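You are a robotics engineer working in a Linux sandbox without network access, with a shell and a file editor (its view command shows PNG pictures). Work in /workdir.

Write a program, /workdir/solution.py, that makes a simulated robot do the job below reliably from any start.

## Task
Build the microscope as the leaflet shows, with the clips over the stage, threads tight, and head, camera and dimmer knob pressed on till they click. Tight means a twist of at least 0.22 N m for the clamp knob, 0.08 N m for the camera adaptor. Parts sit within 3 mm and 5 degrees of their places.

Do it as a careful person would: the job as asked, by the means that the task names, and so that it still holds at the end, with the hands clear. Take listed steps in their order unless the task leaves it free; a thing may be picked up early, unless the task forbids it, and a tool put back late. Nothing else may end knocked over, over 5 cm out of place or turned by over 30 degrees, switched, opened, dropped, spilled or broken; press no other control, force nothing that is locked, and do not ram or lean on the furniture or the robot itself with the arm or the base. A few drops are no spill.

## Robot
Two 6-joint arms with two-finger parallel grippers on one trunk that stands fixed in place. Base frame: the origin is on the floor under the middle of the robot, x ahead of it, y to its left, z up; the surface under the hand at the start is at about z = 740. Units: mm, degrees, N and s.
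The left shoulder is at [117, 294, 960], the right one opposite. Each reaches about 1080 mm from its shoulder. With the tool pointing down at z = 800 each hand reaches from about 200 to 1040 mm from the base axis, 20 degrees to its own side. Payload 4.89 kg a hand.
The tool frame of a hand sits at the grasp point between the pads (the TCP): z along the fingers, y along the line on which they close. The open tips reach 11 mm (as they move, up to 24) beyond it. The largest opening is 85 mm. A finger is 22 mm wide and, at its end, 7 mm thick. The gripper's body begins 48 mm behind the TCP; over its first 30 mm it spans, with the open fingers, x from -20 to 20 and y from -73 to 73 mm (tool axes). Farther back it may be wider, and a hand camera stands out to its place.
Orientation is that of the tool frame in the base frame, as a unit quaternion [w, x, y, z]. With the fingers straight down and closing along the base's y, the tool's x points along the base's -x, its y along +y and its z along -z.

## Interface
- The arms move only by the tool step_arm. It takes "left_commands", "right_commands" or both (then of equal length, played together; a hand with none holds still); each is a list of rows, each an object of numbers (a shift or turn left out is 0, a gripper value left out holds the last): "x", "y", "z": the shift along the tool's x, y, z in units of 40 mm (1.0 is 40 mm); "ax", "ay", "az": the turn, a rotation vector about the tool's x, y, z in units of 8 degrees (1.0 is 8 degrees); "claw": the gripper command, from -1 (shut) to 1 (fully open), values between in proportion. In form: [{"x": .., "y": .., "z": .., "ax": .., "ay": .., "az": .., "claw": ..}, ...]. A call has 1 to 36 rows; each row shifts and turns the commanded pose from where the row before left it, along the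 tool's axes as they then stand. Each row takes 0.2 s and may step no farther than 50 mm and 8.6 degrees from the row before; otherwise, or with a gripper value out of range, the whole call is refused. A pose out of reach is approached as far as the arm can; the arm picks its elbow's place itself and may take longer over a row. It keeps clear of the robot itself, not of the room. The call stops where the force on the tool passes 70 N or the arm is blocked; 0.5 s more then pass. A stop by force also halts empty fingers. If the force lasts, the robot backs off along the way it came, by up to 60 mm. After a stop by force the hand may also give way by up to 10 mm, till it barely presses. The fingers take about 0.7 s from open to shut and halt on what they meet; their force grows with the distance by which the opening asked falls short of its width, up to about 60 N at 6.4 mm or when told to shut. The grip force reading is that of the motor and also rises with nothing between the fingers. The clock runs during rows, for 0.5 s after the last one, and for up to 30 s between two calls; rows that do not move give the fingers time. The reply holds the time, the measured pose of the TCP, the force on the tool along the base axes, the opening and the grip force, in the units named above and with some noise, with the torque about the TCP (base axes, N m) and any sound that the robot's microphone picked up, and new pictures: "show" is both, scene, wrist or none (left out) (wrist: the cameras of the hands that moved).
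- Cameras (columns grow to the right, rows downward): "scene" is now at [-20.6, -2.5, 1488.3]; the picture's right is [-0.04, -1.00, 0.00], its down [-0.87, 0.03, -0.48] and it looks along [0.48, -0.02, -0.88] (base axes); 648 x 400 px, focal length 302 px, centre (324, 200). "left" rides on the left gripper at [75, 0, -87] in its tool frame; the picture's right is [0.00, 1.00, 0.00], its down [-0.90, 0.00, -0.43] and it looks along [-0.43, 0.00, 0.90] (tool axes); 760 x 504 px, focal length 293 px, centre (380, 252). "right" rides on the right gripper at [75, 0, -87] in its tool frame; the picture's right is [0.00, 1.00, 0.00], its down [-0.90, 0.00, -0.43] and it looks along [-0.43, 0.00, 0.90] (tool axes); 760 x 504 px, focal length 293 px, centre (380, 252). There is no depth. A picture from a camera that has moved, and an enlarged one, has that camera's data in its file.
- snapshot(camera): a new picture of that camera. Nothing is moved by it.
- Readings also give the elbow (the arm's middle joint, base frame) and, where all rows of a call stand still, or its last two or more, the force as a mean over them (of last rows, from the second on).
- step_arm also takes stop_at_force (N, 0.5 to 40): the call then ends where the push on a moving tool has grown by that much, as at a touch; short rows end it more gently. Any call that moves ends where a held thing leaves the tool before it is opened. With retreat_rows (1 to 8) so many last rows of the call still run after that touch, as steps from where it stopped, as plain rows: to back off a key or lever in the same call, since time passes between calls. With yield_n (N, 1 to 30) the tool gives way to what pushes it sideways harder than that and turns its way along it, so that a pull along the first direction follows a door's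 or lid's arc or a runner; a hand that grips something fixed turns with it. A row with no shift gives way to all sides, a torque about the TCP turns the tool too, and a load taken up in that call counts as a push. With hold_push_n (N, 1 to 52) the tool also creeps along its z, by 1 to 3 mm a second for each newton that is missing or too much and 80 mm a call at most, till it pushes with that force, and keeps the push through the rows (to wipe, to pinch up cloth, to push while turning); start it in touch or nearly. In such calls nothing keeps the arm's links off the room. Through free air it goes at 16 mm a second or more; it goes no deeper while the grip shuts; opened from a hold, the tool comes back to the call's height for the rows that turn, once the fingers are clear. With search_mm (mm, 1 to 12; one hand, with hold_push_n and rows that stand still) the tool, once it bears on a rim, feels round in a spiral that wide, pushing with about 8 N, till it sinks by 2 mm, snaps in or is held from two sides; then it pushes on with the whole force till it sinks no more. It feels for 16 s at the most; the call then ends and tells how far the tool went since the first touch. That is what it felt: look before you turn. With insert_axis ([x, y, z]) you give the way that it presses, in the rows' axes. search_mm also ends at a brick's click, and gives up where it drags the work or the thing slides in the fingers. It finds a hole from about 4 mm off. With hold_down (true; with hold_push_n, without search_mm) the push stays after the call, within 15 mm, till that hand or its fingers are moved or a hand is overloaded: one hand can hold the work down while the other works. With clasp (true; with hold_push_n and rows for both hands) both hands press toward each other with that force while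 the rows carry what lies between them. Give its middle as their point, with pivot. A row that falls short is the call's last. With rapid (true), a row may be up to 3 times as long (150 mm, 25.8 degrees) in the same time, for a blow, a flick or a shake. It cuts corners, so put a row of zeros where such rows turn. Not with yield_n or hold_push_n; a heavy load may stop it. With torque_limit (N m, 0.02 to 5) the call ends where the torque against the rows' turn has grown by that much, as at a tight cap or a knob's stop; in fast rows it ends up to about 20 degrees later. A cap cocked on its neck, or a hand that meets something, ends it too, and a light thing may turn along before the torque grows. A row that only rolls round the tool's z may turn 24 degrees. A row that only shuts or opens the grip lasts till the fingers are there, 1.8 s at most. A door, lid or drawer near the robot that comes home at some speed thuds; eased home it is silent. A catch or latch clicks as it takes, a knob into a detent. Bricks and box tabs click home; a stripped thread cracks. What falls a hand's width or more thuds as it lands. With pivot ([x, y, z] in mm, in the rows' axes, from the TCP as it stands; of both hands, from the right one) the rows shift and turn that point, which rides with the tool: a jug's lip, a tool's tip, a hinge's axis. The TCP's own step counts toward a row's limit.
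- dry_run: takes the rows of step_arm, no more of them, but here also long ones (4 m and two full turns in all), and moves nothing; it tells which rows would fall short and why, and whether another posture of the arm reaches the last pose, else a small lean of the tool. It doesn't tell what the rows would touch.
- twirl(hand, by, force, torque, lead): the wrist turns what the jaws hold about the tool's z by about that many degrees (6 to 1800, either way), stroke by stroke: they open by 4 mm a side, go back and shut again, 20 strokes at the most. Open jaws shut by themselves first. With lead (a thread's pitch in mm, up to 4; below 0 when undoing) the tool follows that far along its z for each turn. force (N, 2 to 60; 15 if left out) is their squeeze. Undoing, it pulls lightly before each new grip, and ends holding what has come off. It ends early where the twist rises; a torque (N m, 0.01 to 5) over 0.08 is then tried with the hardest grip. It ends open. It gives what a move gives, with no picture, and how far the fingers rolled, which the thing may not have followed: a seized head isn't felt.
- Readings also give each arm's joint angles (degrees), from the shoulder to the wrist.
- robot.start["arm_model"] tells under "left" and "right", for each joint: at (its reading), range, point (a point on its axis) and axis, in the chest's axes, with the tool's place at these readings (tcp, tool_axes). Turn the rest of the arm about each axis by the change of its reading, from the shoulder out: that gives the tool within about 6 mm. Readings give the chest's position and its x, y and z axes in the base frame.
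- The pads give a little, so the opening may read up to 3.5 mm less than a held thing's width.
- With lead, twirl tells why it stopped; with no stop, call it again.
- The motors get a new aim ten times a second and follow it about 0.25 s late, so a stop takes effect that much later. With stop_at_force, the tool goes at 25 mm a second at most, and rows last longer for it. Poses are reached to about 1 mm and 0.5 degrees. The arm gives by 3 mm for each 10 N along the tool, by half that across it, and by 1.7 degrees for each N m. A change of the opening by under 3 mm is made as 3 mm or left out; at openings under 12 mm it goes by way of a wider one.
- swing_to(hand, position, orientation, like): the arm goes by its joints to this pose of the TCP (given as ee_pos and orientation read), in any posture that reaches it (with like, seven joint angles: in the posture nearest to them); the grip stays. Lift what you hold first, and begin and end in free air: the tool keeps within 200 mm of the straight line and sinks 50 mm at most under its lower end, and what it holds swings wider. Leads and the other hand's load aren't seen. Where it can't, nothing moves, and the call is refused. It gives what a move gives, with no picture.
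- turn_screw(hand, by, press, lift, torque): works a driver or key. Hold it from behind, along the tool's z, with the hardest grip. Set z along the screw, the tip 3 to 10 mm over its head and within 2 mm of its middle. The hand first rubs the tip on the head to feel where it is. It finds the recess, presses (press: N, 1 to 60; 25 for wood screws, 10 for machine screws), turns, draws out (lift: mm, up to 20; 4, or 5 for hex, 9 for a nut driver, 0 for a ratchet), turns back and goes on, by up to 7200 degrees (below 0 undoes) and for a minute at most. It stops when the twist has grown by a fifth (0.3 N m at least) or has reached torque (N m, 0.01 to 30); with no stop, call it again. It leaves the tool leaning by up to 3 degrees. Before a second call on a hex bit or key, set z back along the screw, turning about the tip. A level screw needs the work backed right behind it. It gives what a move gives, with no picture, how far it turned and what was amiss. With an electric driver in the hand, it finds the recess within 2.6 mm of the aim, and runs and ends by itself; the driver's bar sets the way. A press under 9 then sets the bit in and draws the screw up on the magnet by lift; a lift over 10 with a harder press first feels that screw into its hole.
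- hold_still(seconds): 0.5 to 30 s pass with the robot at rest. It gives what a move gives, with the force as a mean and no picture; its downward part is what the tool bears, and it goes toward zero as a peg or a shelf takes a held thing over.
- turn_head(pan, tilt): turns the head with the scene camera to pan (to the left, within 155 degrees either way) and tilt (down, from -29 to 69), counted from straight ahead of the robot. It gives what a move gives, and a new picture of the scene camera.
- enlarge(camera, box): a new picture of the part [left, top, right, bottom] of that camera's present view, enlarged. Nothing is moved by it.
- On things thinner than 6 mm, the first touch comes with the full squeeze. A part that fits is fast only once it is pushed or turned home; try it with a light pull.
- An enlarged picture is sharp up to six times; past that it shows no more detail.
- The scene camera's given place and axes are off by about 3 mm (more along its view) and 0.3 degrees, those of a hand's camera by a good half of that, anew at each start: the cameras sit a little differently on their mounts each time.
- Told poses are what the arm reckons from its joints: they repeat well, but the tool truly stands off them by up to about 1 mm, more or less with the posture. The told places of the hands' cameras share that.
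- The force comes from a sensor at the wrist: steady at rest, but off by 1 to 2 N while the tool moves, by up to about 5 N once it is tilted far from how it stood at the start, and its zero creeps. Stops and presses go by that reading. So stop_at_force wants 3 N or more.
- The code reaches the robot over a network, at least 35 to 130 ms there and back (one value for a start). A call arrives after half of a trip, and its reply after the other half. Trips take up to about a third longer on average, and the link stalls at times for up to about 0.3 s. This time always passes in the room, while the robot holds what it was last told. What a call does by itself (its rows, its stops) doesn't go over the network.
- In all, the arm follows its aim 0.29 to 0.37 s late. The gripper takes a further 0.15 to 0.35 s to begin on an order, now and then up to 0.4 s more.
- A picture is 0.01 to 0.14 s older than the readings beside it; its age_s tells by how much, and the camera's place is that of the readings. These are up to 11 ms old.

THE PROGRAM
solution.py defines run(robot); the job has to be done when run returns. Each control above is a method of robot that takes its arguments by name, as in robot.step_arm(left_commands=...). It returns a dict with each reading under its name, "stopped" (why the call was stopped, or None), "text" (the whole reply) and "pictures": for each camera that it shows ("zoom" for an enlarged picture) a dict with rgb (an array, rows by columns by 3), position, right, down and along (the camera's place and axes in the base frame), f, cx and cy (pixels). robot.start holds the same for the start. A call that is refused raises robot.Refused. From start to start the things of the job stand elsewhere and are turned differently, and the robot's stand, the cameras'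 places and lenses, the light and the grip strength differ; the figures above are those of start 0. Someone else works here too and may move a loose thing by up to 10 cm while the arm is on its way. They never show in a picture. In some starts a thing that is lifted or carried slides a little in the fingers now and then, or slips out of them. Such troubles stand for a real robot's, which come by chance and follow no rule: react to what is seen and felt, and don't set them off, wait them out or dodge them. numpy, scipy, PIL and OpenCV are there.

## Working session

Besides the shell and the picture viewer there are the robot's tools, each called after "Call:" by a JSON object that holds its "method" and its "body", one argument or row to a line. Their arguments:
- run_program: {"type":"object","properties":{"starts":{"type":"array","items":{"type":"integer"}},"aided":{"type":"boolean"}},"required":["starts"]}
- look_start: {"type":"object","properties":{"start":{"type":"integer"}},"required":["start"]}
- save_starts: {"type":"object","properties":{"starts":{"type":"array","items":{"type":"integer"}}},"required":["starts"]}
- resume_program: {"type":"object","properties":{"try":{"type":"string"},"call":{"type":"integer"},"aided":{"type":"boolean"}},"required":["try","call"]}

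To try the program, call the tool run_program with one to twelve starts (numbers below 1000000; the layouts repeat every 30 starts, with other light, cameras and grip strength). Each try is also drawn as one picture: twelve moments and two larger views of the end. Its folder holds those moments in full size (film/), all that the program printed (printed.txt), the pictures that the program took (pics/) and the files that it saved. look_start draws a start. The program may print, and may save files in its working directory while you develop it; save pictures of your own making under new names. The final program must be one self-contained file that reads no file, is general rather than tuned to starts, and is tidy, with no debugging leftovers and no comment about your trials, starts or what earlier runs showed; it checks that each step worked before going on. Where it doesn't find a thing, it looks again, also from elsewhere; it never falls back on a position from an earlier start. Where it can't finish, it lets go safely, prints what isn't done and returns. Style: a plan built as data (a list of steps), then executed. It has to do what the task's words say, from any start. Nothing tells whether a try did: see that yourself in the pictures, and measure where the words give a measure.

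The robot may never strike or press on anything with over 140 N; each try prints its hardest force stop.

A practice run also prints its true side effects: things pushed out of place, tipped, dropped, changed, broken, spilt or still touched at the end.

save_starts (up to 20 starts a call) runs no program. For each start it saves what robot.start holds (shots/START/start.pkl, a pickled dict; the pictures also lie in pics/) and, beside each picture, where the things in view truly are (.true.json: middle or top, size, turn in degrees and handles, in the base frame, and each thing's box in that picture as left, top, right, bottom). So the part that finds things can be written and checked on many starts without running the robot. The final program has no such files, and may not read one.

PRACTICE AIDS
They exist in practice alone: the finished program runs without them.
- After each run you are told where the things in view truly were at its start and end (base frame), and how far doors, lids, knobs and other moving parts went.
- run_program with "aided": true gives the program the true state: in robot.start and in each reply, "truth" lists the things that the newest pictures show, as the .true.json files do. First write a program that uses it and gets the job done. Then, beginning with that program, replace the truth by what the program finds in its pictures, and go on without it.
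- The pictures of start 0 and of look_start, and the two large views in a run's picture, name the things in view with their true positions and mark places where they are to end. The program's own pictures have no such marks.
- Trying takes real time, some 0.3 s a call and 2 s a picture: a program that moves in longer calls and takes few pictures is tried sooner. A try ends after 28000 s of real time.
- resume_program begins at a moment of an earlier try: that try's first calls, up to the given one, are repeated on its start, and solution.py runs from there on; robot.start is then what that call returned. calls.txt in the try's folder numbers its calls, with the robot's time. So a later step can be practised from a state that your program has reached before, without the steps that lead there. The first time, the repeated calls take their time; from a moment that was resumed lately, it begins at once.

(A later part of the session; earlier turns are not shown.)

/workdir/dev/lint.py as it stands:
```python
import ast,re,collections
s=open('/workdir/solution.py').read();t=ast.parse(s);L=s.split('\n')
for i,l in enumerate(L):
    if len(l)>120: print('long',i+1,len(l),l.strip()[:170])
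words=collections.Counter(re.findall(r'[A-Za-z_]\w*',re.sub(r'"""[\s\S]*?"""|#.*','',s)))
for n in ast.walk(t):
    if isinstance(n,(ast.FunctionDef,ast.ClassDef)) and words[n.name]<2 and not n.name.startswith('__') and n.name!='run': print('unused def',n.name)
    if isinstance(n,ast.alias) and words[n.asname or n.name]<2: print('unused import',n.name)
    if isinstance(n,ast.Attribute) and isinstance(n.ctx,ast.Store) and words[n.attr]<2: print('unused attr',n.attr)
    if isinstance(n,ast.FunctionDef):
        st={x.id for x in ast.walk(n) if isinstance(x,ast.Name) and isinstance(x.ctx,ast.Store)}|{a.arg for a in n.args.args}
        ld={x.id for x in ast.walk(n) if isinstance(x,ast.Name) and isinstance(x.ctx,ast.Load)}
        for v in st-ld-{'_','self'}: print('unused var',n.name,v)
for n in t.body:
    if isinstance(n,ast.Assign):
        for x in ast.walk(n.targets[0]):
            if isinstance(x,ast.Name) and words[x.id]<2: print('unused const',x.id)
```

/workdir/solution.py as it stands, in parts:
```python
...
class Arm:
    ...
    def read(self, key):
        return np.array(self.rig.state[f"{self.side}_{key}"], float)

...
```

```bash
cd /workdir && sed -n 1600,2080p solution.py
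```

```text
    def ease(self, goal, speed=25.0, **options):
        """Slide on to a pose, making up for what the tool now lags behind its aim."""
        return self.slide(self.aim @ inverse(self.tool) @ goal, speed, **options)

    def grip(self, opening):
        halted = self.play([], opening, wait=3)["stopped"]
        if halted and abs(self.opening - opening) > (3.5 if self.read("gripper_force") > 1 else 1.5):
            self.play([], opening, wait=3)
        return self.opening

    def _swing(self, A, B):
        q = self.joints(np.array([A, B]))
        return lambda fractions: self.chain.forward(q[0] + np.asarray(fractions)[:, None] * (q[1] - q[0]))

    def _detours(self, start, goal):
        """Stops to try on the way: none, then ever higher above both ends, then to any side as well."""
        low = self.load is not None or np.linalg.norm(start[:2, 3] - goal[:2, 3]) < 60
        if low or min(start[2, 3], goal[2, 3]) > SAFE_HEIGHT:
            yield start, goal
        top = max(start[2, 3], goal[2, 3], 0 if low else SAFE_HEIGHT)
        for rise in (0, 25, 60, 110, 170, 240, 320):
            yield tuple(moved(T, (top + rise - T[2, 3]) * Z) for T in (start, goal))
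        for _ in range(25):
            A, B = (self._way_out(T) for T in (start, goal))
            via = between(start, goal, [RNG.uniform()])[0]
            place = (*via[:2, 3] + RNG.normal(0, 100, 2), top + RNG.uniform(0, 200))
            yield A, pointing(heading(-via[:3, 0]), 0, place), B

    def _way_out(self, T):
        """A pose some way off T, up or back and to any side, that has room on the straight way there."""
        ways = RNG.uniform(30, 150) * unit(Z - RNG.integers(3, size=(4, 1)) * T[:3, 2] + RNG.normal(0, 0.8, (4, 3)))
        room = self.room(np.array([moved(T, share * way) for way in ways for share in (0.3, 0.6, 1.0)]))
        return moved(T, ways[room.reshape(4, 3).min(1).argmax()])

    def route(self, goal, opening=None, margins=(18, 9, 3)):
        """The rows' poses of a clear way to goal, or None. Near its ends it may pass as close as they are."""
        ends = np.array([self.aim, goal])
        opening = max(self.opening, opening or 0.0)
        room_at_ends = self.room(ends, opening)
        if room_at_ends[1] < 0:
            return None
        for margin, stops in ((margin, stops) for margin in margins for stops in self._detours(*ends)):
            legs = [(line(ends[0], stops[0]), 0.05), *((self._swing(*pair), 0.25) for pair in zip(stops, stops[1:])),
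                    (line(stops[-1], goal), 0.05)]
            rows = {}
            for k in sorted(range(len(legs)), key=lambda k: -legs[k][1]):
                leg, widening = legs[k]
                fractions = sampled(leg)
                poses = leg(fractions)
                room = self.room(poses, opening)
                away = np.linalg.norm(poses[:, None, :3, 3] - ends[:, :3, 3], axis=2) + 60 * np.linalg.norm(
                    poses[:, None, :3, :3] - ends[:, :3, :3], axis=(2, 3))
                needed = (np.minimum(0.7 * room_at_ends, room_at_ends - 1) + widening * away).min(1)
                if (room < np.minimum(margin, needed)).any():
                    break
                rows[k] = paced(leg, fractions, room) if max(gap(poses[0], poses[-1])) > 0.05 else []
            else:
                return [T for k in sorted(rows) for T in rows[k]] or [goal]
        return None

    def follow(self, rows, opening=None):
        """Go along a route; False if there is none."""
        if rows is None:
            return False
        reply = self.play(rows, opening)
        if reply["stopped"] or gap(self.tool, rows[-1])[0] > 20:
            raise Trouble(f"the {self.side} hand was held up on its way")
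        if gap(self.tool, rows[-1])[0] > 2:
            self.ease(rows[-1])
        return True

    def travel(self, goal, opening=None):
        """Go to a pose by a clear way; the other hand parks if it is in the way."""
        other = self.other
        if self.follow(self.route(goal, opening, (18,)), opening):
            return
        if not other.parked and other.load is None:
            other.follow(other.route(other.parking))
        if not self.follow(self.route(goal, opening), opening):
            raise Trouble(f"there is no clear way for the {self.side} hand")

    def park(self):
        if not self.parked:
            self.travel(self.parking)

    def facing(self, point, yaw, lean, distance, row=0.36):
        """The tool pose at which the camera has the point so far off, and so far down its picture."""
        T = pointing(yaw, lean)
        lens = T @ self.camera.seat
        ray = lens[:3, :3] @ unit([0, (row - 0.5) * self.camera.size[1], self.camera.f])
        return moved(T, point - distance * ray - lens[:3, 3])

    def faces(self, point):
        """Whether the point lies in its camera's picture."""
        seen = apply(inverse(self.tool @ self.camera.seat), point)
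        return bool((self.camera.f * np.abs(seen[:2]) < seen[2] * self.camera.size / 2).all())

    def look(self, point, span):
        return self.rig.picture(self.camera, self.tool, point, span)


class Rig:
    """The robot with its arms and cameras; bodies are the things that it keeps clear of."""
    bodies = ()

    def __init__(self, robot):
        self.robot, self.state, self.sounds, self.thuds = robot, dict(robot.start), "", 0
        chest = pose(np.array(self.state["chest axes"]).T, self.state["chest position"])
        self.stand = [Body(STAND, chest)]
        self.arms = [Arm(self, side, Chain(self.state["arm_model"][side], chest)) for side in ("left", "right")]
        self.head = Camera("scene", self.state["pictures"]["scene"], np.eye(4))

    def call(self, control, **arguments):
        try:
            reply = getattr(self.robot, control)(**arguments)
        except self.robot.Refused as refusal:
            raise Trouble(f"the robot refused: {refusal}") from refusal
        self.state.update(reply)
        heard = str(reply.get("heard") or "")
        self.sounds += heard
        self.thuds += "thud" in heard
        return reply

    def face(self, point):
        """Turn the head to a point, and give the picture."""
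        way = point - self.head.seat[:3, 3]
        picture = self.call("turn_head", pan=heading(way), tilt=min(angle(way, Z) - 90, 68.0))["pictures"]["scene"]
        self.head.seat = camera_pose(picture)
        return View(picture, self.head, self.screens())

    def screens(self):
        return [body for arm in self.arms for body in arm.bodies()]

    def picture(self, camera, carrier, point, span):
        """An enlarged picture, span mm high, round a point."""
        seen = apply(inverse(carrier @ camera.seat), point)
        size = camera.size
        half = size * np.clip(camera.f * span / max(seen[2], 1) / size[1], 1 / 6, 1) / 2
        middle = np.clip(size / 2 + camera.f * seen[:2] / max(seen[2], 1), half, size - half)
        box = [float(v) for v in (*(middle - half), *(middle + half))]
        return View(self.call("enlarge", camera=camera.name, box=box)["pictures"]["zoom"], camera, self.screens())


# ---------------------------------------------------------------------------
# Keeping track of what lies on the bench
# ---------------------------------------------------------------------------

TABLE_TOP = 740.0
FAINT = 0.15        # a fit with less support than this is chance
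ON_THE_MAT = {"table": shift(115), "leaflet": shift(79, 90, 10), "wall": shift(-100, 670)}
FITTINGS = ("clip rack", "tube rack", "eyepiece rack", "head rack", "scrap tray")
LARGE = ("head", "focus arm", "ring light", "zoom body", "stage plate", "long spacer")


def upright(T):
    return pose(turn(Z, heading(T[:3, 0]))[:3, :3], T[:3, 3])


def level(shifts, turns):
    """The slack of something that stays level and at its height."""
    return slack((shifts, shifts, 0.01), (0.01, 0.01, turns))


def base_poses(search, near, within):
    """The likeliest poses of the microscope's base, which has the same outline half a turn round."""
    shape = KIT["base"]
    bodies = [guess.body for _ in range(2) for guess in search.guesses(shape, near, within)[:3]]
    poses = np.array([turned(body.T, turn(Z, yaw), body.middle) for body in bodies for yaw in (0, 180)])
    poses, scores = search.climb(shape, poses, np.geomspace(18, 1.5, 18), 20, 48)
    return poses[np.argsort(-scores)[:6]]


def ledge(point):
    """A level top that stands in for whatever bears a part up at this point."""
    return Body(KIT["mat"], shift(*point) @ shift(z=-10))


class Bench(Rig):
    """The robot's picture of the bench: furniture, loose parts and the parts that are built in."""

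    def __init__(self, robot):
        super().__init__(robot)
        self.furniture, self.loose, self.built = [], [], {}
        self.mishaps = []       # arms and tool poses at which something went wrong

    @property
    def bodies(self):
        return [*self.furniture, *self.built.values(), *self.loose]

    @property
    def base(self):
        return self.built["base"]

    @property
    def middle(self):
        return self.furniture[0].T[:3, 3] - 50 * X

    def others(self, part):
        return [body for body in self.bodies if body is not part]

    def screens_for(self, place, part=None):
        """The things that may hide some of a part, where it is or at another place."""
        return [body for body in self.others(part or place) if body.shape.spacing <= 3 and body.near(place, 60)]

    def tops(self):
        return [*self.furniture, self.base]

    def aloft(self, part):
        return part.bounds[0][2] > self.base.T[2, 3] + DECK + 25

    def clear_the_view(self):
        for arm in self.arms:
            arm.park()

    def _furnish(self, mat):
        self.furniture = [Body(KIT["mat"], mat), *(Body(KIT[name], mat @ T) for name, T in ON_THE_MAT.items())]

    def _mat_in(self, view):
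        """The pose of the blue patches that together have the size of the mat, if there are such."""
        evidence = Evidence(view, TABLE_TOP)
        blue = cv2.morphologyEx(evidence.mat.astype(np.uint8), cv2.MORPH_OPEN, np.ones((2, 2)))
        labels = cv2.connectedComponents(cv2.dilate(blue, np.ones((5, 5))))[1] * blue
        counts, patches = np.bincount(labels[labels > 0], minlength=1), []
        for label in np.argsort(-counts)[:min((counts > 40).sum(), 8)]:
            rays = evidence.rays(np.flatnonzero(labels == label))
            patches.append((view.eye + rays * ((TABLE_TOP + 10 - view.eye[2]) / rays[:, 2:]))[:, :2].astype(np.float32))
        for count in (1, 2, 3):
            for chosen in itertools.combinations(patches, count):
                centre, size, yaw = cv2.minAreaRect(np.concatenate(chosen))
                if np.allclose(sorted(size), (550, 630), rtol=0.12):
                    return shift(*centre, TABLE_TOP) @ turn(Z, wrap(yaw, 90))
        return None

    def find_base(self):
        for arm in self.arms:
            arm.slide(moved(arm.aim, max(0.0, 1150 - arm.aim[2, 3]) * Z), 200)
        self.clear_the_view()
        for x, y in ((450, 0), (600, 0), (450, 250), (450, -250)):
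            view = self.face(np.array([x, y, TABLE_TOP]))
            mat = self._mat_in(view)
            if mat is None:
                continue
            self._furnish(mat)
            views = [view, self.picture(self.head, np.eye(4), self.middle, 480)]
            search, shape = Search(views, self.furniture), KIT["base"]
            fits = [fit_edges(shape, T, views[1:], (), 8, slack((20, 20, 0.5), (0.1, 0.1, 10)))
                    for T in base_poses(search, self.middle, 200)]
            fit = max(fits, key=lambda fit: fit.support * search.rate(Body(shape, fit.T)).score)
            if fit.support > FAINT and search.rate(Body(shape, fit.T)).merit > Search.FAIR:
                self.built["base"] = Body(shape, fit.T)
                return
        raise Trouble("the microscope's base is not to be seen")

    def find_microscope(self):
        """Move all that is built to where the head's camera shows it now."""
        self.clear_the_view()
        near, built = self.base.middle, list(self.built.values())
        views = [self.face(near), self.picture(self.head, np.eye(4), near + 60 * Z, 480)]
        search = Search(views, self.furniture)
        motions = [np.eye(4)] + [upright(T) @ inverse(shift(z=T[2, 3] - self.base.T[2, 3]) @ self.base.T)
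                                 for T in base_poses(search, near, 150)]
        fits = [fit_motion([Body(body.shape, motion @ body.T) for body in built], views[1:], (), 10.0, level(20, 10),
                           apply(motion, near), most=150) for motion in motions]
        fit, motion = max(zip(fits, motions), key=lambda pair: pair[0].support)
        if fit.support > 1.3 * fits[0].support:
            for body in built:
                body.T = upright(fit.T @ motion @ body.T)

    def viewpoints(self, arm, point, distance, wishes):
        """Tool poses that look at a point, nearest to the wished (yaw, lean) first, with what each costs."""
        choices = [(yaw + more_yaw, lean + more_lean, distance + farther,
                    abs(more_yaw) / 25 + abs(more_lean) / 12 + farther / 30)
                   for yaw, lean in wishes for more_yaw in (0, -25, 25) for more_lean in (0, -12, 12)
                   for farther in (0, 40, 90)]
        poses = np.array([arm.facing(point, *choice[:3]) for choice in choices])
        return poses, np.array([choice[3] for choice in choices])

    def go_to_best(self, arm, poses, costs):
        """Go to the cheapest of the poses that is clear; False if there is none."""
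        poses = poses[np.argsort(costs, kind="stable")[:120]]
        return any(arm.follow(arm.route(T, margins=(18,))) for T in poses[arm.room(poses) > 20][:5])

    def go_look(self, arm, poses, costs, point, span):
        return arm.look(point, span) if self.go_to_best(arm, poses, costs) else None

    def calibrate(self):
        """Find how each hand's camera sits, from close pictures of the base from all sides."""
        seen, self.loose = [], [Body(KIT["unseen parts"], self.furniture[1].T)]
        deck = apply(self.base.T, (-15, 0, DECK))
        for arm in self.arms:
            arm.other.park()
            arm.camera.mount = np.eye(4)
            wishes = [(yaw * arm.sign, lean) for yaw, lean in
                      ((-170, 20), (-90, 35), (-90, -20), (0, -20), (20, 15), (90, 30))]
            views = [self.go_look(arm, *self.viewpoints(arm, deck, 190, [wish]), deck, 170) for wish in wishes]
            base = Body(self.base.shape, self.base.T)
            if fit_mounts([base], [view for view in views if view], [], 8.0) < 0.3:
                raise Trouble(f"the {arm.side} hand's camera doesn't show the base as expected")
            seen.append(base.T)
        if gap(*seen)[0] > 6:
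            raise Trouble("the hands' cameras don't agree on where the base stands")
        self.base.T = upright(between(*seen, [0.5])[0])

    def survey(self):
        """Pictures of the whole bench: from the head, and from both hands from several sides."""
        self.clear_the_view()
        self.face(self.middle)
        views = [self.picture(self.head, np.eye(4), self.middle + (x, y, 0), 360)
                 for x in (-130, 130) for y in (-240, 240)]
        for arm in self.arms:
            stops = [(-30, 110, -90), (-10, 320, -90), (-130, 300, 0), (-120, 100, 0), (-20, 330, 90), (-20, 120, 90)]
            for x, y, yaw in stops + [(150, 230, 90), (140, 280, -45)] * (arm.side == "right"):
                point = self.middle + (x, y * arm.sign, 20)
                views.append(self.go_look(arm, *self.viewpoints(arm, point, 310, [(yaw * arm.sign, 0)]), point, 330))
            arm.park()
        return [view for view in views if view]

    def _settle_furniture(self, views):
        """With the base known, find how the head's camera sits and where the mat's edges are."""
        tiles = [view for view in views if view.camera is self.head]
        fit_mounts([], tiles, [], 6.0, fixed=[self.base])
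        mat = self.furniture[0]
        mat = moved(mat.T, (self.base.T[2, 3] - 10 - mat.T[2, 3]) * Z)
        self._furnish(fit_edges(KIT["mat"], mat, views, [self.base, self.furniture[2]], 12, level(20, 3)).T)

    def _find_fittings(self, views):
        """Racks and tray stay where they are; the head's rack doesn't show while the head stands on it."""
        shapes, search = [KIT[name] for name in FITTINGS + LARGE], Search(views, self.tops())
        found = {guess.body.shape.name: guess.body for guess in search.find(shapes, self.tops(), self.middle, 450)
                 if guess.merit > Search.FAIR + 0.1}
        if "head" in found and "head rack" not in found:
            head = upright(found["head"].T)
            found["head rack"] = Body(KIT["head rack"], moved(head, (self.base.T[2, 3] - head[2, 3]) * Z))
        self.furniture += [found[name] for name in FITTINGS if name in found]

    def take_stock(self, names, views=(), spurned=()):
        """Find the named parts, wherever they lie but where the spurned are; those that don't show are left out."""
        self.loose = [Body(KIT["unseen parts"], self.furniture[1].T)]
        views = [*views, *self.survey()]
        if len(self.furniture) == 1 + len(ON_THE_MAT):
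            self._settle_furniture(views)
            self._find_fittings(views)
        search, fixed, sure = Search(views, self.tops()), [*self.furniture, *self.built.values(), *spurned], []
        for attempt, within in enumerate((450, 550, 650)):
            missing = without([KIT[name] for name in names], [body.shape for body in sure])
            guesses = search.find(missing, fixed + sure, self.middle, within)
            self.loose = sure + [righted(guess.body) for guess in guesses]
            sure += [guess.body for guess in guesses if guess.merit > Search.FAIR + 0.05]
            if len(sure) == len(names) or attempt == 2 or attempt == 1 and len(self.loose) == len(names):
                return
            search.assume(fixed + sure)
            for spot in search.spots(self.middle, within, len(names) - len(sure) + 2 * attempt):
                search.add(self.look_round(spot, 2, 230, 240))

    def nearest_arm(self, point):
        return self.arms[0] if point[1] > 0 else self.arms[1]

    def look_round(self, point, count, distance, span, arm=None, eyes=(), part=None):
        """Close pictures of a point from sides that differ from one another and from the given eyes."""
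        arm = arm or self.nearest_arm(point)
        arm.other.park()
        poses = np.array([arm.facing(point, yaw, lean, distance + farther) for yaw in range(0, 360, 30)
                          for lean in (-20, 5, 30) for farther in (0, 50)])
        q = arm.joints(poses)
        sights = (poses @ arm.camera.seat)[:, :3, 3] - point
        lines = point + np.linspace(0.12, 1, 12)[:, None] * sights[:, None]
        blocked = clearance(lines, 8.0, self.others(part), 1.0) < 0
        views, eyes = [], list(eyes)
        for _ in range(count):
            alike = sum(np.maximum(45 - np.degrees(np.arccos((unit(sights) @ unit(eye - point)).clip(-1, 1))), 0)
                        for eye in eyes)
            costs = (np.abs(q - arm.joints(arm.aim[None])).max(1) / 60 + np.linalg.norm(sights, axis=1) / 50
                     + 4 * blocked + alike / 6)
            view = self.go_look(arm, poses, costs, point, span)
            if view is not None:
                views.append(view)
                eyes.append(view.eye)
        return views

    def watch(self, worker, marks, stops):
        """Put the other hand where it sees the marks from the side, clear of a hand that will go to the stops."""
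        arm, point = worker.other, marks.mean(0)
        poses = np.array([arm.facing(point, yaw, lean, distance, 0.45) for yaw in range(0, 360, 15)
                          for lean in (15, 30, 45) for distance in (240, 310, 400)])
        poses = poses[arm.elbow_room(poses, [body for T in stops for body in worker.bodies(T)]) > 15]
        if len(poses):
            eyes = (poses @ arm.camera.seat)[:, :3, 3]
            lines = marks[:, None] + np.geomspace(5, 220, 24)[:, None] * unit(eyes[:, None] - marks)[:, :, None]
            hidden = clearance(lines.reshape(-1, 24, 3), 1.0, self.bodies + worker.bodies(), 1.0) < 0
            alike = unit(eyes - point) @ unit((worker.tool @ worker.camera.seat)[:3, 3] - point)
            costs = (10 * hidden.reshape(len(poses), -1).mean(1) + 5 * alike ** 2 + 2 * unit(eyes - point)[:, 2] ** 2
                     + np.linalg.norm(eyes - point, axis=1) / 120
                     + np.abs(arm.joints(poses) - arm.joints(arm.aim[None])).max(1) / 150)
            with suppress(Trouble):
                if self.go_to_best(arm, poses, costs):
                    return
        arm.park()

    def track(self, views, screens, point, within, reach, prior):
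        """Move the microscope, as far as it is built, to where the views show it."""
        fit = fit_motion(list(self.built.values()), views, screens, reach, prior, point, within)
        if fit.support > FAINT:
            for body in self.built.values():
                body.T = upright(fit.T @ body.T)
        return fit

    def line_up(self, view, screens, point):
        """Shift a view so that it shows the microscope round a point where that is known to be."""
        fit = fit_motion(list(self.built.values()), [view], screens, 3.0, slack(1.2, 0.1), point, 70)
        if fit.support > FAINT:
            view.told = inverse(fit.T) @ view.told
        return view

    def seek(self, part):
        """Look for a part near where it was; False if it doesn't show there."""
        near = np.append(part.middle[:2], TABLE_TOP + 20)
        self.loose = [*without(self.loose, [part]), Body(KIT["unseen parts"], self.furniture[1].T)]
        try:
            views = self.look_round(near, 4, 290, 320, part=self.loose[-1])
        finally:
            self.loose[-1] = part
        guesses = views and Search(views, self.tops()).find([part.shape], self.others(part), near, 150)
        if guesses:
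            part.T = righted(guesses[0].body).T
        return bool(guesses)

    def seek_aloft(self, part):
        """Look for a part on the microscope's own ledges; False if it doesn't show there."""
        top = max(body.bounds[1][2] for body in self.built.values())
        near = np.append(apply(self.base.T, (35, 0, 0))[:2], top - 40)
        views = self.look_round(near, 4, 260, 260, part=part)
        if not views:
            return False
        search, guesses = Search(views, [ledge(near)]), []
        search.assume(self.others(part))
        for height in np.arange(top, self.base.T[2, 3] + DECK + 25, -14):
            search.ground = Ground([ledge((*near[:2], height))])
            guesses += search.guesses(part.shape, near, 90)[:2]
        guesses = [guess for guess in guesses if guess.merit > Search.POOR and guess.views > 1.2]
        fits = [fit_edges(part.shape, righted(guess.body).T, views, self.screens_for(guess.body, part), 4.0)
                for guess in sorted(guesses, key=lambda guess: -guess.score)[:8] if self.aloft(guess.body)]
        fits = [fit for fit in fits if fit.support > 0.25 and search.rate(Body(part.shape, fit.T)).merit > 0.12
                and not any(map(Body(part.shape, fit.T).overlaps, self.built.values()))]
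        if fits:
            part.T = max(fits, key=lambda fit: fit.support * fit.count).T
        return bool(fits)

    def recognise(self, part, views):
        """Put a loose part where close pictures show it; False if they don't show it about there."""
        shape, screens = part.shape, [body for body in self.others(part) if body.near(part, 60)]
        search = Search(views, [ledge((*part.middle[:2], part.bounds[0][2]))] if self.aloft(part) else self.tops())
        search.assume(self.others(part))

        def tried(T, reach=3.0, prior=None):
            fit = fit_edges(shape, T, views, screens, reach, prior)
            return fit, search.rate(Body(shape, fit.T))

        tries = [tried(body.T) for body in search.rivals(part)[:6]]
        if not tries:
            return False
        fit, guess = max(tries, key=lambda pair: pair[0].support * pair[1].score * (3.5 + pair[0].T[2, 2]))
        end_for_end = turned(fit.T, turn(fit.T[:3, 0], 180), apply(fit.T, shape.balance))
        other_fit, other = tried(end_for_end, 4.0)
        if not shape.flips and other.merit > 1.15 * guess.merit and other_fit.support > 0.75 * fit.support:
            fit, guess = other_fit, other
        other_fit, other = tried(search.rested(guess.body), 3.0, slack(20, (1, 1, 30)))
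        if other.merit * other_fit.support > 0.92 * guess.merit * fit.support:
            fit, guess = other_fit, other
        mirrors = (shape.materials == STEEL).all() and fit.support > 0.28       # then its colours tell little
        if (guess.views < 0.8 or guess.merit < (Search.POOR if mirrors else 0.12)
                or fit.support < (0.18 if len(views) > 3 else 0.21)):
            return False
        part.T = fit.T
        return True


# ---------------------------------------------------------------------------
# Choosing how to take a part, so that it can also be put where it belongs
# ---------------------------------------------------------------------------
```

```bash
cd /workdir && sed -n 2080,2470p solution.py
```

```text
ALL_ROUND = tuple(range(0, 180, 15))


@dataclass(eq=False)
class Hold:
    """Two opposite lines on a part that the pads may close on; they run along the z of the frame at."""
    width: float
    low: float
    high: float
    across: tuple = ALL_ROUND       # headings of the closing line
    at: np.ndarray = field(default_factory=shift)
    soft: bool = False              # it gives in the grip, so it is taken gently and in the middle of the pads
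    cost: float = 0.0

    @property
    def closed(self):
        return self.width - (6.0 if self.soft else 8.0)

    def fits(self, opening, force):
        """Whether the fingers have stopped where this hold would stop them, and press on something."""
        return force > 1.0 and max(self.width - (10.0 if self.soft else 4.0), 0.5) < opening < self.width + 2.0

    def opened(self, more):
        return float(np.clip(self.width + more, 12, WIDEST))


HOLDS = {
    "dimmer knob": [Hold(20, 0.5, 14.3)],
    "stage plate": [Hold(56, 1, 11.3)],
    "stage clip": [Hold(14.4, 26.3, 35.3), Hold(14, 14.5, 22.5, cost=1),
                   Hold(1.2, -4.3, 4.3, (90,), shift(28, 0, 23.7) @ SIDEWAYS, cost=2)],
    "long spacer": [Hold(34, 4, 38, (0, 90))],
    "ring light": [Hold(22, 1, 11, (90,), shift(52)), Hold(34, 2, 26, (90,), shift(COLUMN), cost=4),
                   Hold(34, 13, 26, (0,), shift(COLUMN), cost=6), Hold(10.4, 1, 11, (0,), shift(-23.5), cost=7)],
    "short spacer": [Hold(34, 2, 14, (0, 90))],
    "focus arm": [Hold(28, 2, 18, (90,), shift(52)), Hold(54.4, 2.5, 17.5, (90,), cost=3),
                  Hold(34, 21, 34, (0,), shift(COLUMN), cost=6), Hold(6.9, 2.5, 18, (0,), shift(-23.75), cost=8)],
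    "column washer": [Hold(31.8, 0.6, 7.4), Hold(8, -15, 15, (90,), shift(z=4) @ SIDEWAYS, cost=15)],
    "clamp knob": [Hold(34.2, 2, 19.4)],
    "zoom body": [Hold(54, 45.5, 70.5, (0,)), Hold(40, 14, 41, (0, 90), cost=5),
                  Hold(65, 48, 68, (90,), shift(0, -5.5), cost=8)],
    "head": [Hold(40, 12, 38, (90,), shift(20)), Hold(74.5, 12, 38, (0,), shift(3.4), cost=1),
             *(Hold(30, 20, 48, (90,), shift(-16, 0, 25) @ turn(X, side), cost=6) for side in (90, -90))],
    "camera adaptor": [Hold(28, 2, 23.5)],
    "camera": [Hold(36, 6, 34.6)],
    "eye tube": [Hold(28, 17, 37.4)],
    "eyepiece": [Hold(26, 16, 36)],
    "eye cup": [Hold(35, 8.1, 17.4, soft=True)],
}
STEEPEST = 62.0         # the most that the fingers may slant from straight down
BACK = 45.0             # how far behind its grasp the hand waits
WIDE, NARROW = 14, 6    # by how much the fingers open beyond a part's width


@cache
def bites(hold, slant):
    """Tool poses at one slant, the closing line along y, at which the pads cover enough of the hold; their costs."""
    reach = tip_reach(hold.width)
    aside = np.arange(-9, 12.1, 1.5) * np.sign(slant) if slant % 180 else [0.0]
    tips = np.array([(x, 0, z) for x in aside for z in np.arange(hold.low - 12, hold.high + 9, 1.0 + abs(slant) / 90)])
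    poses = np.array([pointing(0, slant, tip) @ shift(z=-reach) for tip in tips])
    on_pad = apply(np.linalg.inv(poses), np.linspace(hold.low, hold.high, 40)[:, None] * Z) - (0, 0, reach)
    depth = np.minimum.reduce([11 - np.abs(on_pad[..., 0]), -on_pad[..., 2], 36 + on_pad[..., 2]])
    covered = np.clip(depth / 2.5, 0, 1).mean(1) * (hold.high - hold.low)
    off_centre = np.abs(on_pad[..., 0].mean(1)) * (0.5 if hold.soft else 0.02)
    costs = hold.cost + 36 / np.clip(covered, 0.1, 16) + 0.03 * covered + off_centre
    return poses[covered > 3], costs[covered > 3]


def finger_ends(opening):
    return np.array([(x, side * (opening / 2 + y), tip_reach(opening) - back) for side in (1, -1) for y in (0, 6.4)
                     for x, back in ((-11, 2), (-8, 0), (0, 0), (8, 0), (11, 2))])


def slant_of(poses):
    return np.degrees(np.arccos(np.clip(-poses[..., 2, 2], -1, 1)))


def slant_cost(slant):
    return slant / 25 + (slant / 45) ** 2


def nearness(room, least, worth, far=12.0):
    return np.where(room < least, np.inf, worth / np.clip(room, 0.5, far) - worth / far)


@dataclass
class Move:
    """How an arm is to take a part (grasp: the tool in the part's frame) and where it is to put it."""
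    arm: Arm
    hold: Hold
    grasp: np.ndarray
    opening: float
    start: np.ndarray
    goal: np.ndarray
    cost: float


class Planner:
    """Finds the cheapest way to take a part from one of some starts and put it at one of some goals."""

    def __init__(self, bench, part, starts, goals, rise, steepest=STEEPEST):
        self.arms, self.shape, self.rise, self.steepest = bench.arms, part.shape, rise, min(steepest + 3, STEEPEST)
        self.starts, self.goals, self.mishaps = np.asarray(starts), np.asarray(goals), bench.mishaps
        others = bench.others(part)
        self.floor = [body for body in others if body.shape.materials[0] in (MAT, TABLE)]
        self.things = [*without(others, self.floor), *bench.stand]

    def _ways(self, hold, slant):
        """The sides from which a hold may be taken at this slant, and the least that each costs."""
        level = heading(self.starts[0, 2, :3]) * (hold.across == ALL_ROUND)     # one closing line is to be level
        ways = np.array([hold.at @ turn(Z, level + across + side) for across in hold.across for side in (-90, 90)])
        at_start, at_goal = (slant_of(T @ ways @ pointing(0, slant)) for T in (self.starts[0], self.goals[0]))
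        fine = (at_start <= STEEPEST) & (at_goal <= self.steepest)
        return ways[fine], (slant_cost(at_start) + slant_cost(at_goal))[fine]

    def _grasps(self, hold, slant, ways):
        """For each way, the two best bites going by the fingers alone."""
        poses, costs = bites(hold, slant)
        grasps = ways[:, None] @ poses
        costs = np.tile(costs, (len(ways), 1))
        ends = apply(grasps.reshape(-1, 4, 4), finger_ends(hold.opened(NARROW)))
        for places in (self.starts, self.goals):
            room = np.max([clearance(apply(T, ends), 0.0, self.floor + self.things, 12.0)
                           for T in places[::1 + len(places) // 5]], 0)
            costs += nearness(room, 0.7, 4.0).reshape(costs.shape)
        live = np.isfinite(costs)
        if live.any():
            room = clearance_at(np.linalg.inv(grasps[live]), self.shape.skin, 0.0, hand_parts(hold.width + 8)[:2], 4.0)
            costs[live] += nearness(room, 0.7, 5.0, 3.5)
        rows, best = np.arange(len(ways))[:, None], np.argsort(costs, axis=1)[:, :2]
        live = np.isfinite(costs[rows, best])
        return grasps[rows, best][live], bites(hold, slant)[1][best][live]

    def _hand_costs(self, stops, opening):
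        """What the nearness of things costs at each row of stops (the first is the deepest)."""
        costs = np.zeros(len(stops[0]))
        for poses, bodies, least, worth in [(stops[0], self.floor, 0.7, 4.0), (stops[0], self.things, 1.0, 5.0),
                                            *((poses, self.things, 1.0, 2.0) for poses in stops[1:])]:
            live = np.flatnonzero(np.isfinite(costs))
            if len(live):
                costs[live] += nearness(hand_room(poses[live], opening, bodies, far=12.0), least, worth)
        return costs

    def _arm_costs(self, arm, stops, costs):
        costs = costs + slant_cost(slant_of(stops[0])) + 0.002 * np.maximum(-arm.sign * stops[0][:, 1, 3] + 100, 0)
        for T in (T for unlucky, T in self.mishaps if unlucky is arm):
            costs += 3.0 * (np.linalg.norm(stops[0][:, :3] - T[:3], axis=1) < (0.4, 0.4, 0.4, 25)).all(1)
        for poses in (stops[0], stops[-1], stops[0] @ shift(z=-BACK - 15)):
            live = np.flatnonzero(np.isfinite(costs))
            if len(live):
                costs[live] += nearness(arm.elbow_room(poses[live], self.things + self.floor, alone=True), 4, 6.0, 35)
        return costs

    def _end(self, places, grasps, openings, rise):
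        """Costs (arm, place, grasp) of having the hand there, and the opening that suits each."""
        poses = (places[:, None] @ grasps).reshape(-1, 4, 4)
        rounded = poses.reshape(-1, 16).round(3) + 0.0
        _, firsts, copies = np.unique(rounded, axis=0, return_index=True, return_inverse=True)
        poses, copies = poses[firsts], copies.reshape(len(places), -1)
        stops = [poses, poses @ shift(z=-18), poses @ shift(z=-BACK), shift(z=rise / 2) @ poses, shift(z=rise) @ poses]
        choices = np.array([self._hand_costs(stops, opening) + k for k, opening in enumerate(openings)])
        costs = np.array([self._arm_costs(arm, stops, choices.min(0)) for arm in self.arms])
        return costs[:, copies], np.array(openings)[choices.argmin(0)][copies]

    def _try(self, hold, slant, ways):
        grasps, own = self._grasps(hold, slant, ways)
        if not len(grasps):
            return None
        room = clearance_at(np.linalg.inv(grasps), self.shape.skin, 0.0, hand_parts(hold.width + 8), 4.0)
        own = own + nearness(room, 0.7, 5.0, 3.5)
        picks, openings = self._end(self.starts, grasps, [hold.opened(WIDE), hold.opened(NARROW)], 30)
        live = np.flatnonzero(np.isfinite(picks.min((0, 1)) + own))
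        if not len(live):
            return None
        grasps, picks, openings = grasps[live], picks[..., live] + own[live], openings[:, live]
        puts = self._end(self.goals, grasps, [hold.opened(NARROW)], self.rise)[0]
        totals = picks.min(1)[:, None] + puts
        for k, arm in enumerate(self.arms):
            totals[k] += 0.3 * arm.parked + 0.3 * np.linalg.norm(
                (self.goals[:, None] @ grasps)[..., :2, 0]
                - (self.starts[picks[k].argmin(0)] @ grasps)[:, :2, 0], axis=-1)
        k, goal, grasp = np.unravel_index(np.argmin(totals), totals.shape)
        start = picks[k, :, grasp].argmin()
        return Move(self.arms[k], hold, grasps[grasp], openings[start, grasp], self.starts[start], self.goals[goal],
                    totals[k, goal, grasp])

    def best(self):
        """The best Move, or None."""
        options = []
        for hold, slant in itertools.product(HOLDS[self.shape.name], range(-165, 181, 15)):
            ways, costs = self._ways(hold, slant)
            if len(ways) and len(bites(hold, slant)[1]):
                options.append((costs.min() + bites(hold, slant)[1].min(), hold, slant, ways))
        best = None
        for bound, *option in sorted(options, key=lambda option: option[0]):
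            if best is not None and bound > best.cost - 0.7:
                break
            move = self._try(*option)
            if move is not None and move.cost < (math.inf if best is None else best.cost):
                best = move
        return best


# ---------------------------------------------------------------------------
# The plan: the leaflet's steps, in its order
# ---------------------------------------------------------------------------

@dataclass(eq=False)
class Step:
    name: str
    onto: str               # the earlier step whose part takes this one
    seat: np.ndarray        # its pose in the finished microscope
    depth: float            # how far it goes on or in after the first touch
    part: str = ""
    axis: float = 0.0       # where along the part's x it is joined
    press: float = 0.0      # the height on it of the face that is pressed to send it home
    clicks: bool = False    # it clicks as it gets there
    torque: float = 0.0     # it has to be screwed this tight, N m
    swivels: bool = False   # it may go in any way round and be turned there
    slant: float = 50.0     # how far from upright the fingers may hold it

    def __post_init__(self):
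        self.shape = KIT[self.part or self.name]


def make_plan():
    head = DECK + 126
    sides = tuple(zip(("left", "right"), CLIP_HOLES, TUBE_HOLES))
    return [
        Step("dimmer knob", "base", shift(*DIMMER_PIN, DECK), 10, press=15, clicks=True, slant=0),
        Step("stage plate", "base", shift(z=DECK - 3), 3, slant=30),
        *(Step(f"{side} stage clip", "base", shift(*hole, DECK - 14) @ turn(Z, heading(hole) + 180), 14,
               "stage clip", swivels=True, slant=60) for side, hole, _ in sides),
        Step("long spacer", "base", shift(COLUMN, 0, DECK), 120, slant=60),
        Step("ring light", "base", shift(z=DECK + 40), 80, axis=COLUMN),
        Step("short spacer", "base", shift(COLUMN, 0, DECK + 68), 52),
        Step("focus arm", "base", shift(z=DECK + 84), 36, axis=COLUMN),
        Step("column washer", "base", shift(COLUMN, 0, DECK + 120), 20, slant=30),
        Step("clamp knob", "base", shift(COLUMN, 0, DECK + 128), 12, torque=0.22, slant=0),
        Step("zoom body", "focus arm", shift(z=DECK + 62), 30, slant=30),
        Step("head", "zoom body", shift(z=head), 10, press=40, clicks=True, slant=0),
        Step("camera adaptor", "head", shift(PHOTO_PORT, 0, head + 40), 8.5, torque=0.08, slant=0),
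        Step("camera", "camera adaptor", shift(PHOTO_PORT, 0, head + 64), 10, press=36.1, clicks=True,
             slant=0),
        *(Step(f"{side} eye tube", "head", shift(*hole, head + 24), 16, "eye tube", slant=20)
          for side, _, hole in sides),
        *(Step(f"{side} eyepiece", f"{side} eye tube", shift(*hole, head + 47), 15, "eyepiece", slant=20)
          for side, _, hole in sides),
        *(Step(f"{side} eye cup", f"{side} eyepiece", shift(*hole, head + 75.4), 8.7, "eye cup", press=18, slant=20)
          for side, _, hole in sides),
    ]


PLAN = make_plan()
LOOSE_FITS = {step.name: step for step in PLAN if step.onto != "base" and not (step.clicks or step.torque)}


# ---------------------------------------------------------------------------
# Deciding on the next move
# ---------------------------------------------------------------------------

SEATS = {"base": np.eye(4), **{step.name: step.seat for step in PLAN}}
AWKWARD = 20.0      # the cost of a Move beyond which a detour is looked for
HOVER = 22.0        # how far above its first touch a part is looked at


class Scheme(Bench):
    def seat(self, step):
        """Where the step's part belongs, going by the part that takes it."""
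        return upright(self.built[step.onto].T @ inverse(SEATS[step.onto]) @ step.seat)

    def mouth(self, step):
        """Where the step's part first meets the part that takes it."""
        return apply(self.seat(step), (step.axis, 0, step.depth))

    def free_spots(self, part):
        """Three places on the mat that have room round them and are easy to reach."""
        steps = np.arange(-255, 256, 15.0)
        points = apply(self.furniture[0].T, [(x, y, 10) for x in steps[2:-2] for y in steps])
        things = [body for body in self.others(part) if body.shape.materials[0] not in (MAT, TABLE)]
        room = np.minimum(clearance(points[:, None] + 12 * Z, 0.0, things, 90.0) - part.shape.radius,
                          clearance(points[:, None] + 120 * Z, 0.0, things, 190.0) - 100)
        handy = (560, np.clip(part.middle[1], -150, 150), TABLE_TOP)
        worth = room - 200 * (room < 15) - 0.15 * np.linalg.norm(points - handy, axis=1)
        spots = []
        for _ in range(3):
            spots.append(points[np.argmax(worth)])
            worth[np.linalg.norm(points - spots[-1], axis=1) < 100] -= 999
        return spots

    def stations(self, part, tilt, spots, height=0.0):
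        """Poses with a given tilt in which the part may be put down, to be taken anew."""
        tilt = moved(tilt, -apply(tilt, part.shape.middle))
        tilt = moved(tilt, (height - apply(tilt, part.shape.corners)[:, 2].min()) * Z)
        return np.array([shift(*spot) @ turn(Z, yaw) @ tilt for spot in spots for yaw in range(0, 360, 30)])

    def _advance(self, step, part, starts, spots):
        """The best Move from one of the starts to the seat, or else to an upright stand on the mat."""
        seat, rise = self.seat(step), step.depth + HOVER
        choices = [(0.0, step.shape.copies(seat), rise, step.slant)]
        if step.swivels and abs(starts[0][2, 2]) < 0.99:
            choices.append((3.0, [seat @ turn(Z, yaw) for yaw in range(0, 360, 15)], rise, step.slant))
        if step.shape.stands and starts[0][2, 2] < 0.99:
            choices.append((4.0, self.stations(part, np.eye(4), spots), HOVER, STEEPEST))
        best = None
        for extra, *goals in choices:
            if best is None or best.cost > 8 + extra:
                move = Planner(self, part, starts, *goals).best()
                if move is not None and move.cost + extra < (math.inf if best is None else best.cost):
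                    best, move.cost = move, move.cost + extra
        return best

    def _relay(self, step, part, spots, rest, limit):
        """A Move that lays the part down so that it goes on from there for less than limit, or None."""
        stations = self.stations(part, rest, spots)
        left = np.arange(len(stations))
        tilted = angle(rest[2, :3], part.T[2, :3])
        ways_down = [(rest, 0.0), (rest, 3.0)] + [(part.T, 1.0), (part.T, 6.0)] * (3 < tilted < 45)
        for _ in range(4):
            onward = self._advance(step, part, stations[left], spots)
            if onward is None or onward.cost > limit:
                return None
            k = np.argmin([sum(gap(T, onward.start)) for T in stations])
            for tilt, height in ways_down:
                move = Planner(self, part, [part.T], self.stations(part, tilt, spots, height)[k:k + 1], HOVER).best()
                if move is not None:
                    return move
            left = [i for i in left if gap(stations[i], onward.start)[1] > 40]
        return None

    def plan_aside(self, part):
        """A Move that puts a part down elsewhere, tilted as it is; or None."""
        spots = [spot for spot in self.free_spots(part) if np.linalg.norm((spot - part.middle)[:2]) > 45]
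        return Planner(self, part, [part.T], self.stations(part, part.T, spots, 1.0), HOVER).best()

    def plan_move(self, step, part):
        """The next Move that brings a part toward its seat; it may first have to be laid down more handily."""
        spots = self.free_spots(part)
        direct = self._advance(step, part, [part.T], spots)
        if direct is not None and direct.cost < AWKWARD:
            return direct
        for rest in part.shape.rests_near(part.T):
            move = self._relay(step, part, spots, rest, math.inf if direct is None else direct.cost - 4) or direct
            if move is not None:
                return move
        move = self.plan_aside(part)
        if move is None:
            raise Cramped(f"there is no room to take the {part.shape.name}")
        return move


# ---------------------------------------------------------------------------
# Doing the steps
# ---------------------------------------------------------------------------

SEATED = 2.3        # a part that is no higher than this above its seat sits in it,
ASKEW = 3.0         # unless it leans by more than this;
CAUGHT = 10.0       # one that leans by more than this has to come out again
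PITCH = 1.25
CLICK = "snap"      # what the microphone calls it


def span_for(shape):
    return float(np.clip(2.2 * shape.radius + 50, 100, 200))


def leaning_fit(shape, level_pose, caught_pose, views, screens, pivot):
    """The best fit of a part that leans a little, or much because one side has caught; leaning counts against it."""
    fits = [fit_edges(shape, turned(T, turn(bearing(side), tilt), pivot), views, screens, reach, prior, pivot=pivot)
            for T, tilt, sides, reach, prior in ((level_pose, 4, 4, 3.0, slack((0.7, 0.7, 1.5), (2.0, 2.0, 1.5))),
                                                 (caught_pose, 16, 6, 4.0, slack((1.5, 1.5, 2.0), (6.0, 6.0, 1.5))))
            for side in range(0, 360, 360 // sides)]
    for fit in fits:
        fit.support -= 0.005 * max(angle(fit.T[:3, 2], Z) - 4, 0)
    return max(fits, key=lambda fit: fit.support)


def on_the_table(part):
    """Where to look first for a part that has fallen."""
    return moved(part.T, (TABLE_TOP + 20 - part.middle[2]) * Z)


class Job(Scheme):
    def __init__(self, robot):
        super().__init__(robot)
        self.todo = list(PLAN)
        self.part = self.move = None        # the part at hand, and how it is being moved
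        self.fast = False                   # it has been pressed home, or its thread is tight
        self.presses = 0
```

```bash
cd /workdir && python - <<'E'
import glob,re
for f in sorted(glob.glob('src/*.py')):
    s=open(f).read()
    t=s.rstrip('\n')+'\n'
    if not f.endswith('a_geo.py'):
        t='\n\n'+t.lstrip('\n')
    if t!=s: open(f,'w').write(t); print('fixed',f)
E
python dev/build.py && python dev/lint.py; python - <<'E'
import re
s=open('/workdir/solution.py').read()
print('triple blanks',len(re.findall(r'\n\n\n\n',s)),'single before header',len(re.findall(r'[^\n]\n\n# -{20}',s)))
for w in ('note','open(','pickle','truth','print(','import os','json'):
    print(w,[i+1 for i,l in enumerate(s.split('\n')) if w in l][:10])
E
python -c "import solution; print(len(solution.PLAN))"; cp solution.py tmp/clean_025.py; md5sum solution.py; tail -n 22 solution.py
```

```text
fixed src/a_geo.py
fixed src/b_shape.py
fixed src/d_arm.py
fixed src/e_view.py
2946 lines
triple blanks 0 single before header 1
note []
open( []
pickle []
truth []
print( [2941, 2943, 2946]
import os []
json []
20
a974b59ad594187a61ecec4c53ce9e28  solution.py
                    self.put_down(self.move.start)
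            with suppress(Trouble):
                if arm.load is not None:
                    arm.slide(moved(arm.aim, (TABLE_TOP - arm.held.bounds[0][2]) * Z), 25, stop_at_force=4)
                    self.let_go()
        for arm in self.arms:
            with suppress(Trouble):
                arm.park()


def run(robot):
    job = Job(robot)
    try:
        job.prepare()
        job.work()
    except Exception as trouble:
        print(f"Stopped: {trouble}. Not done: {', '.join(step.name for step in job.todo)}.")
    else:
        print("The microscope is built.")
    job.withdraw()
    for doubt in job.doubts:
        print(f"Not certain: {doubt}.")
```

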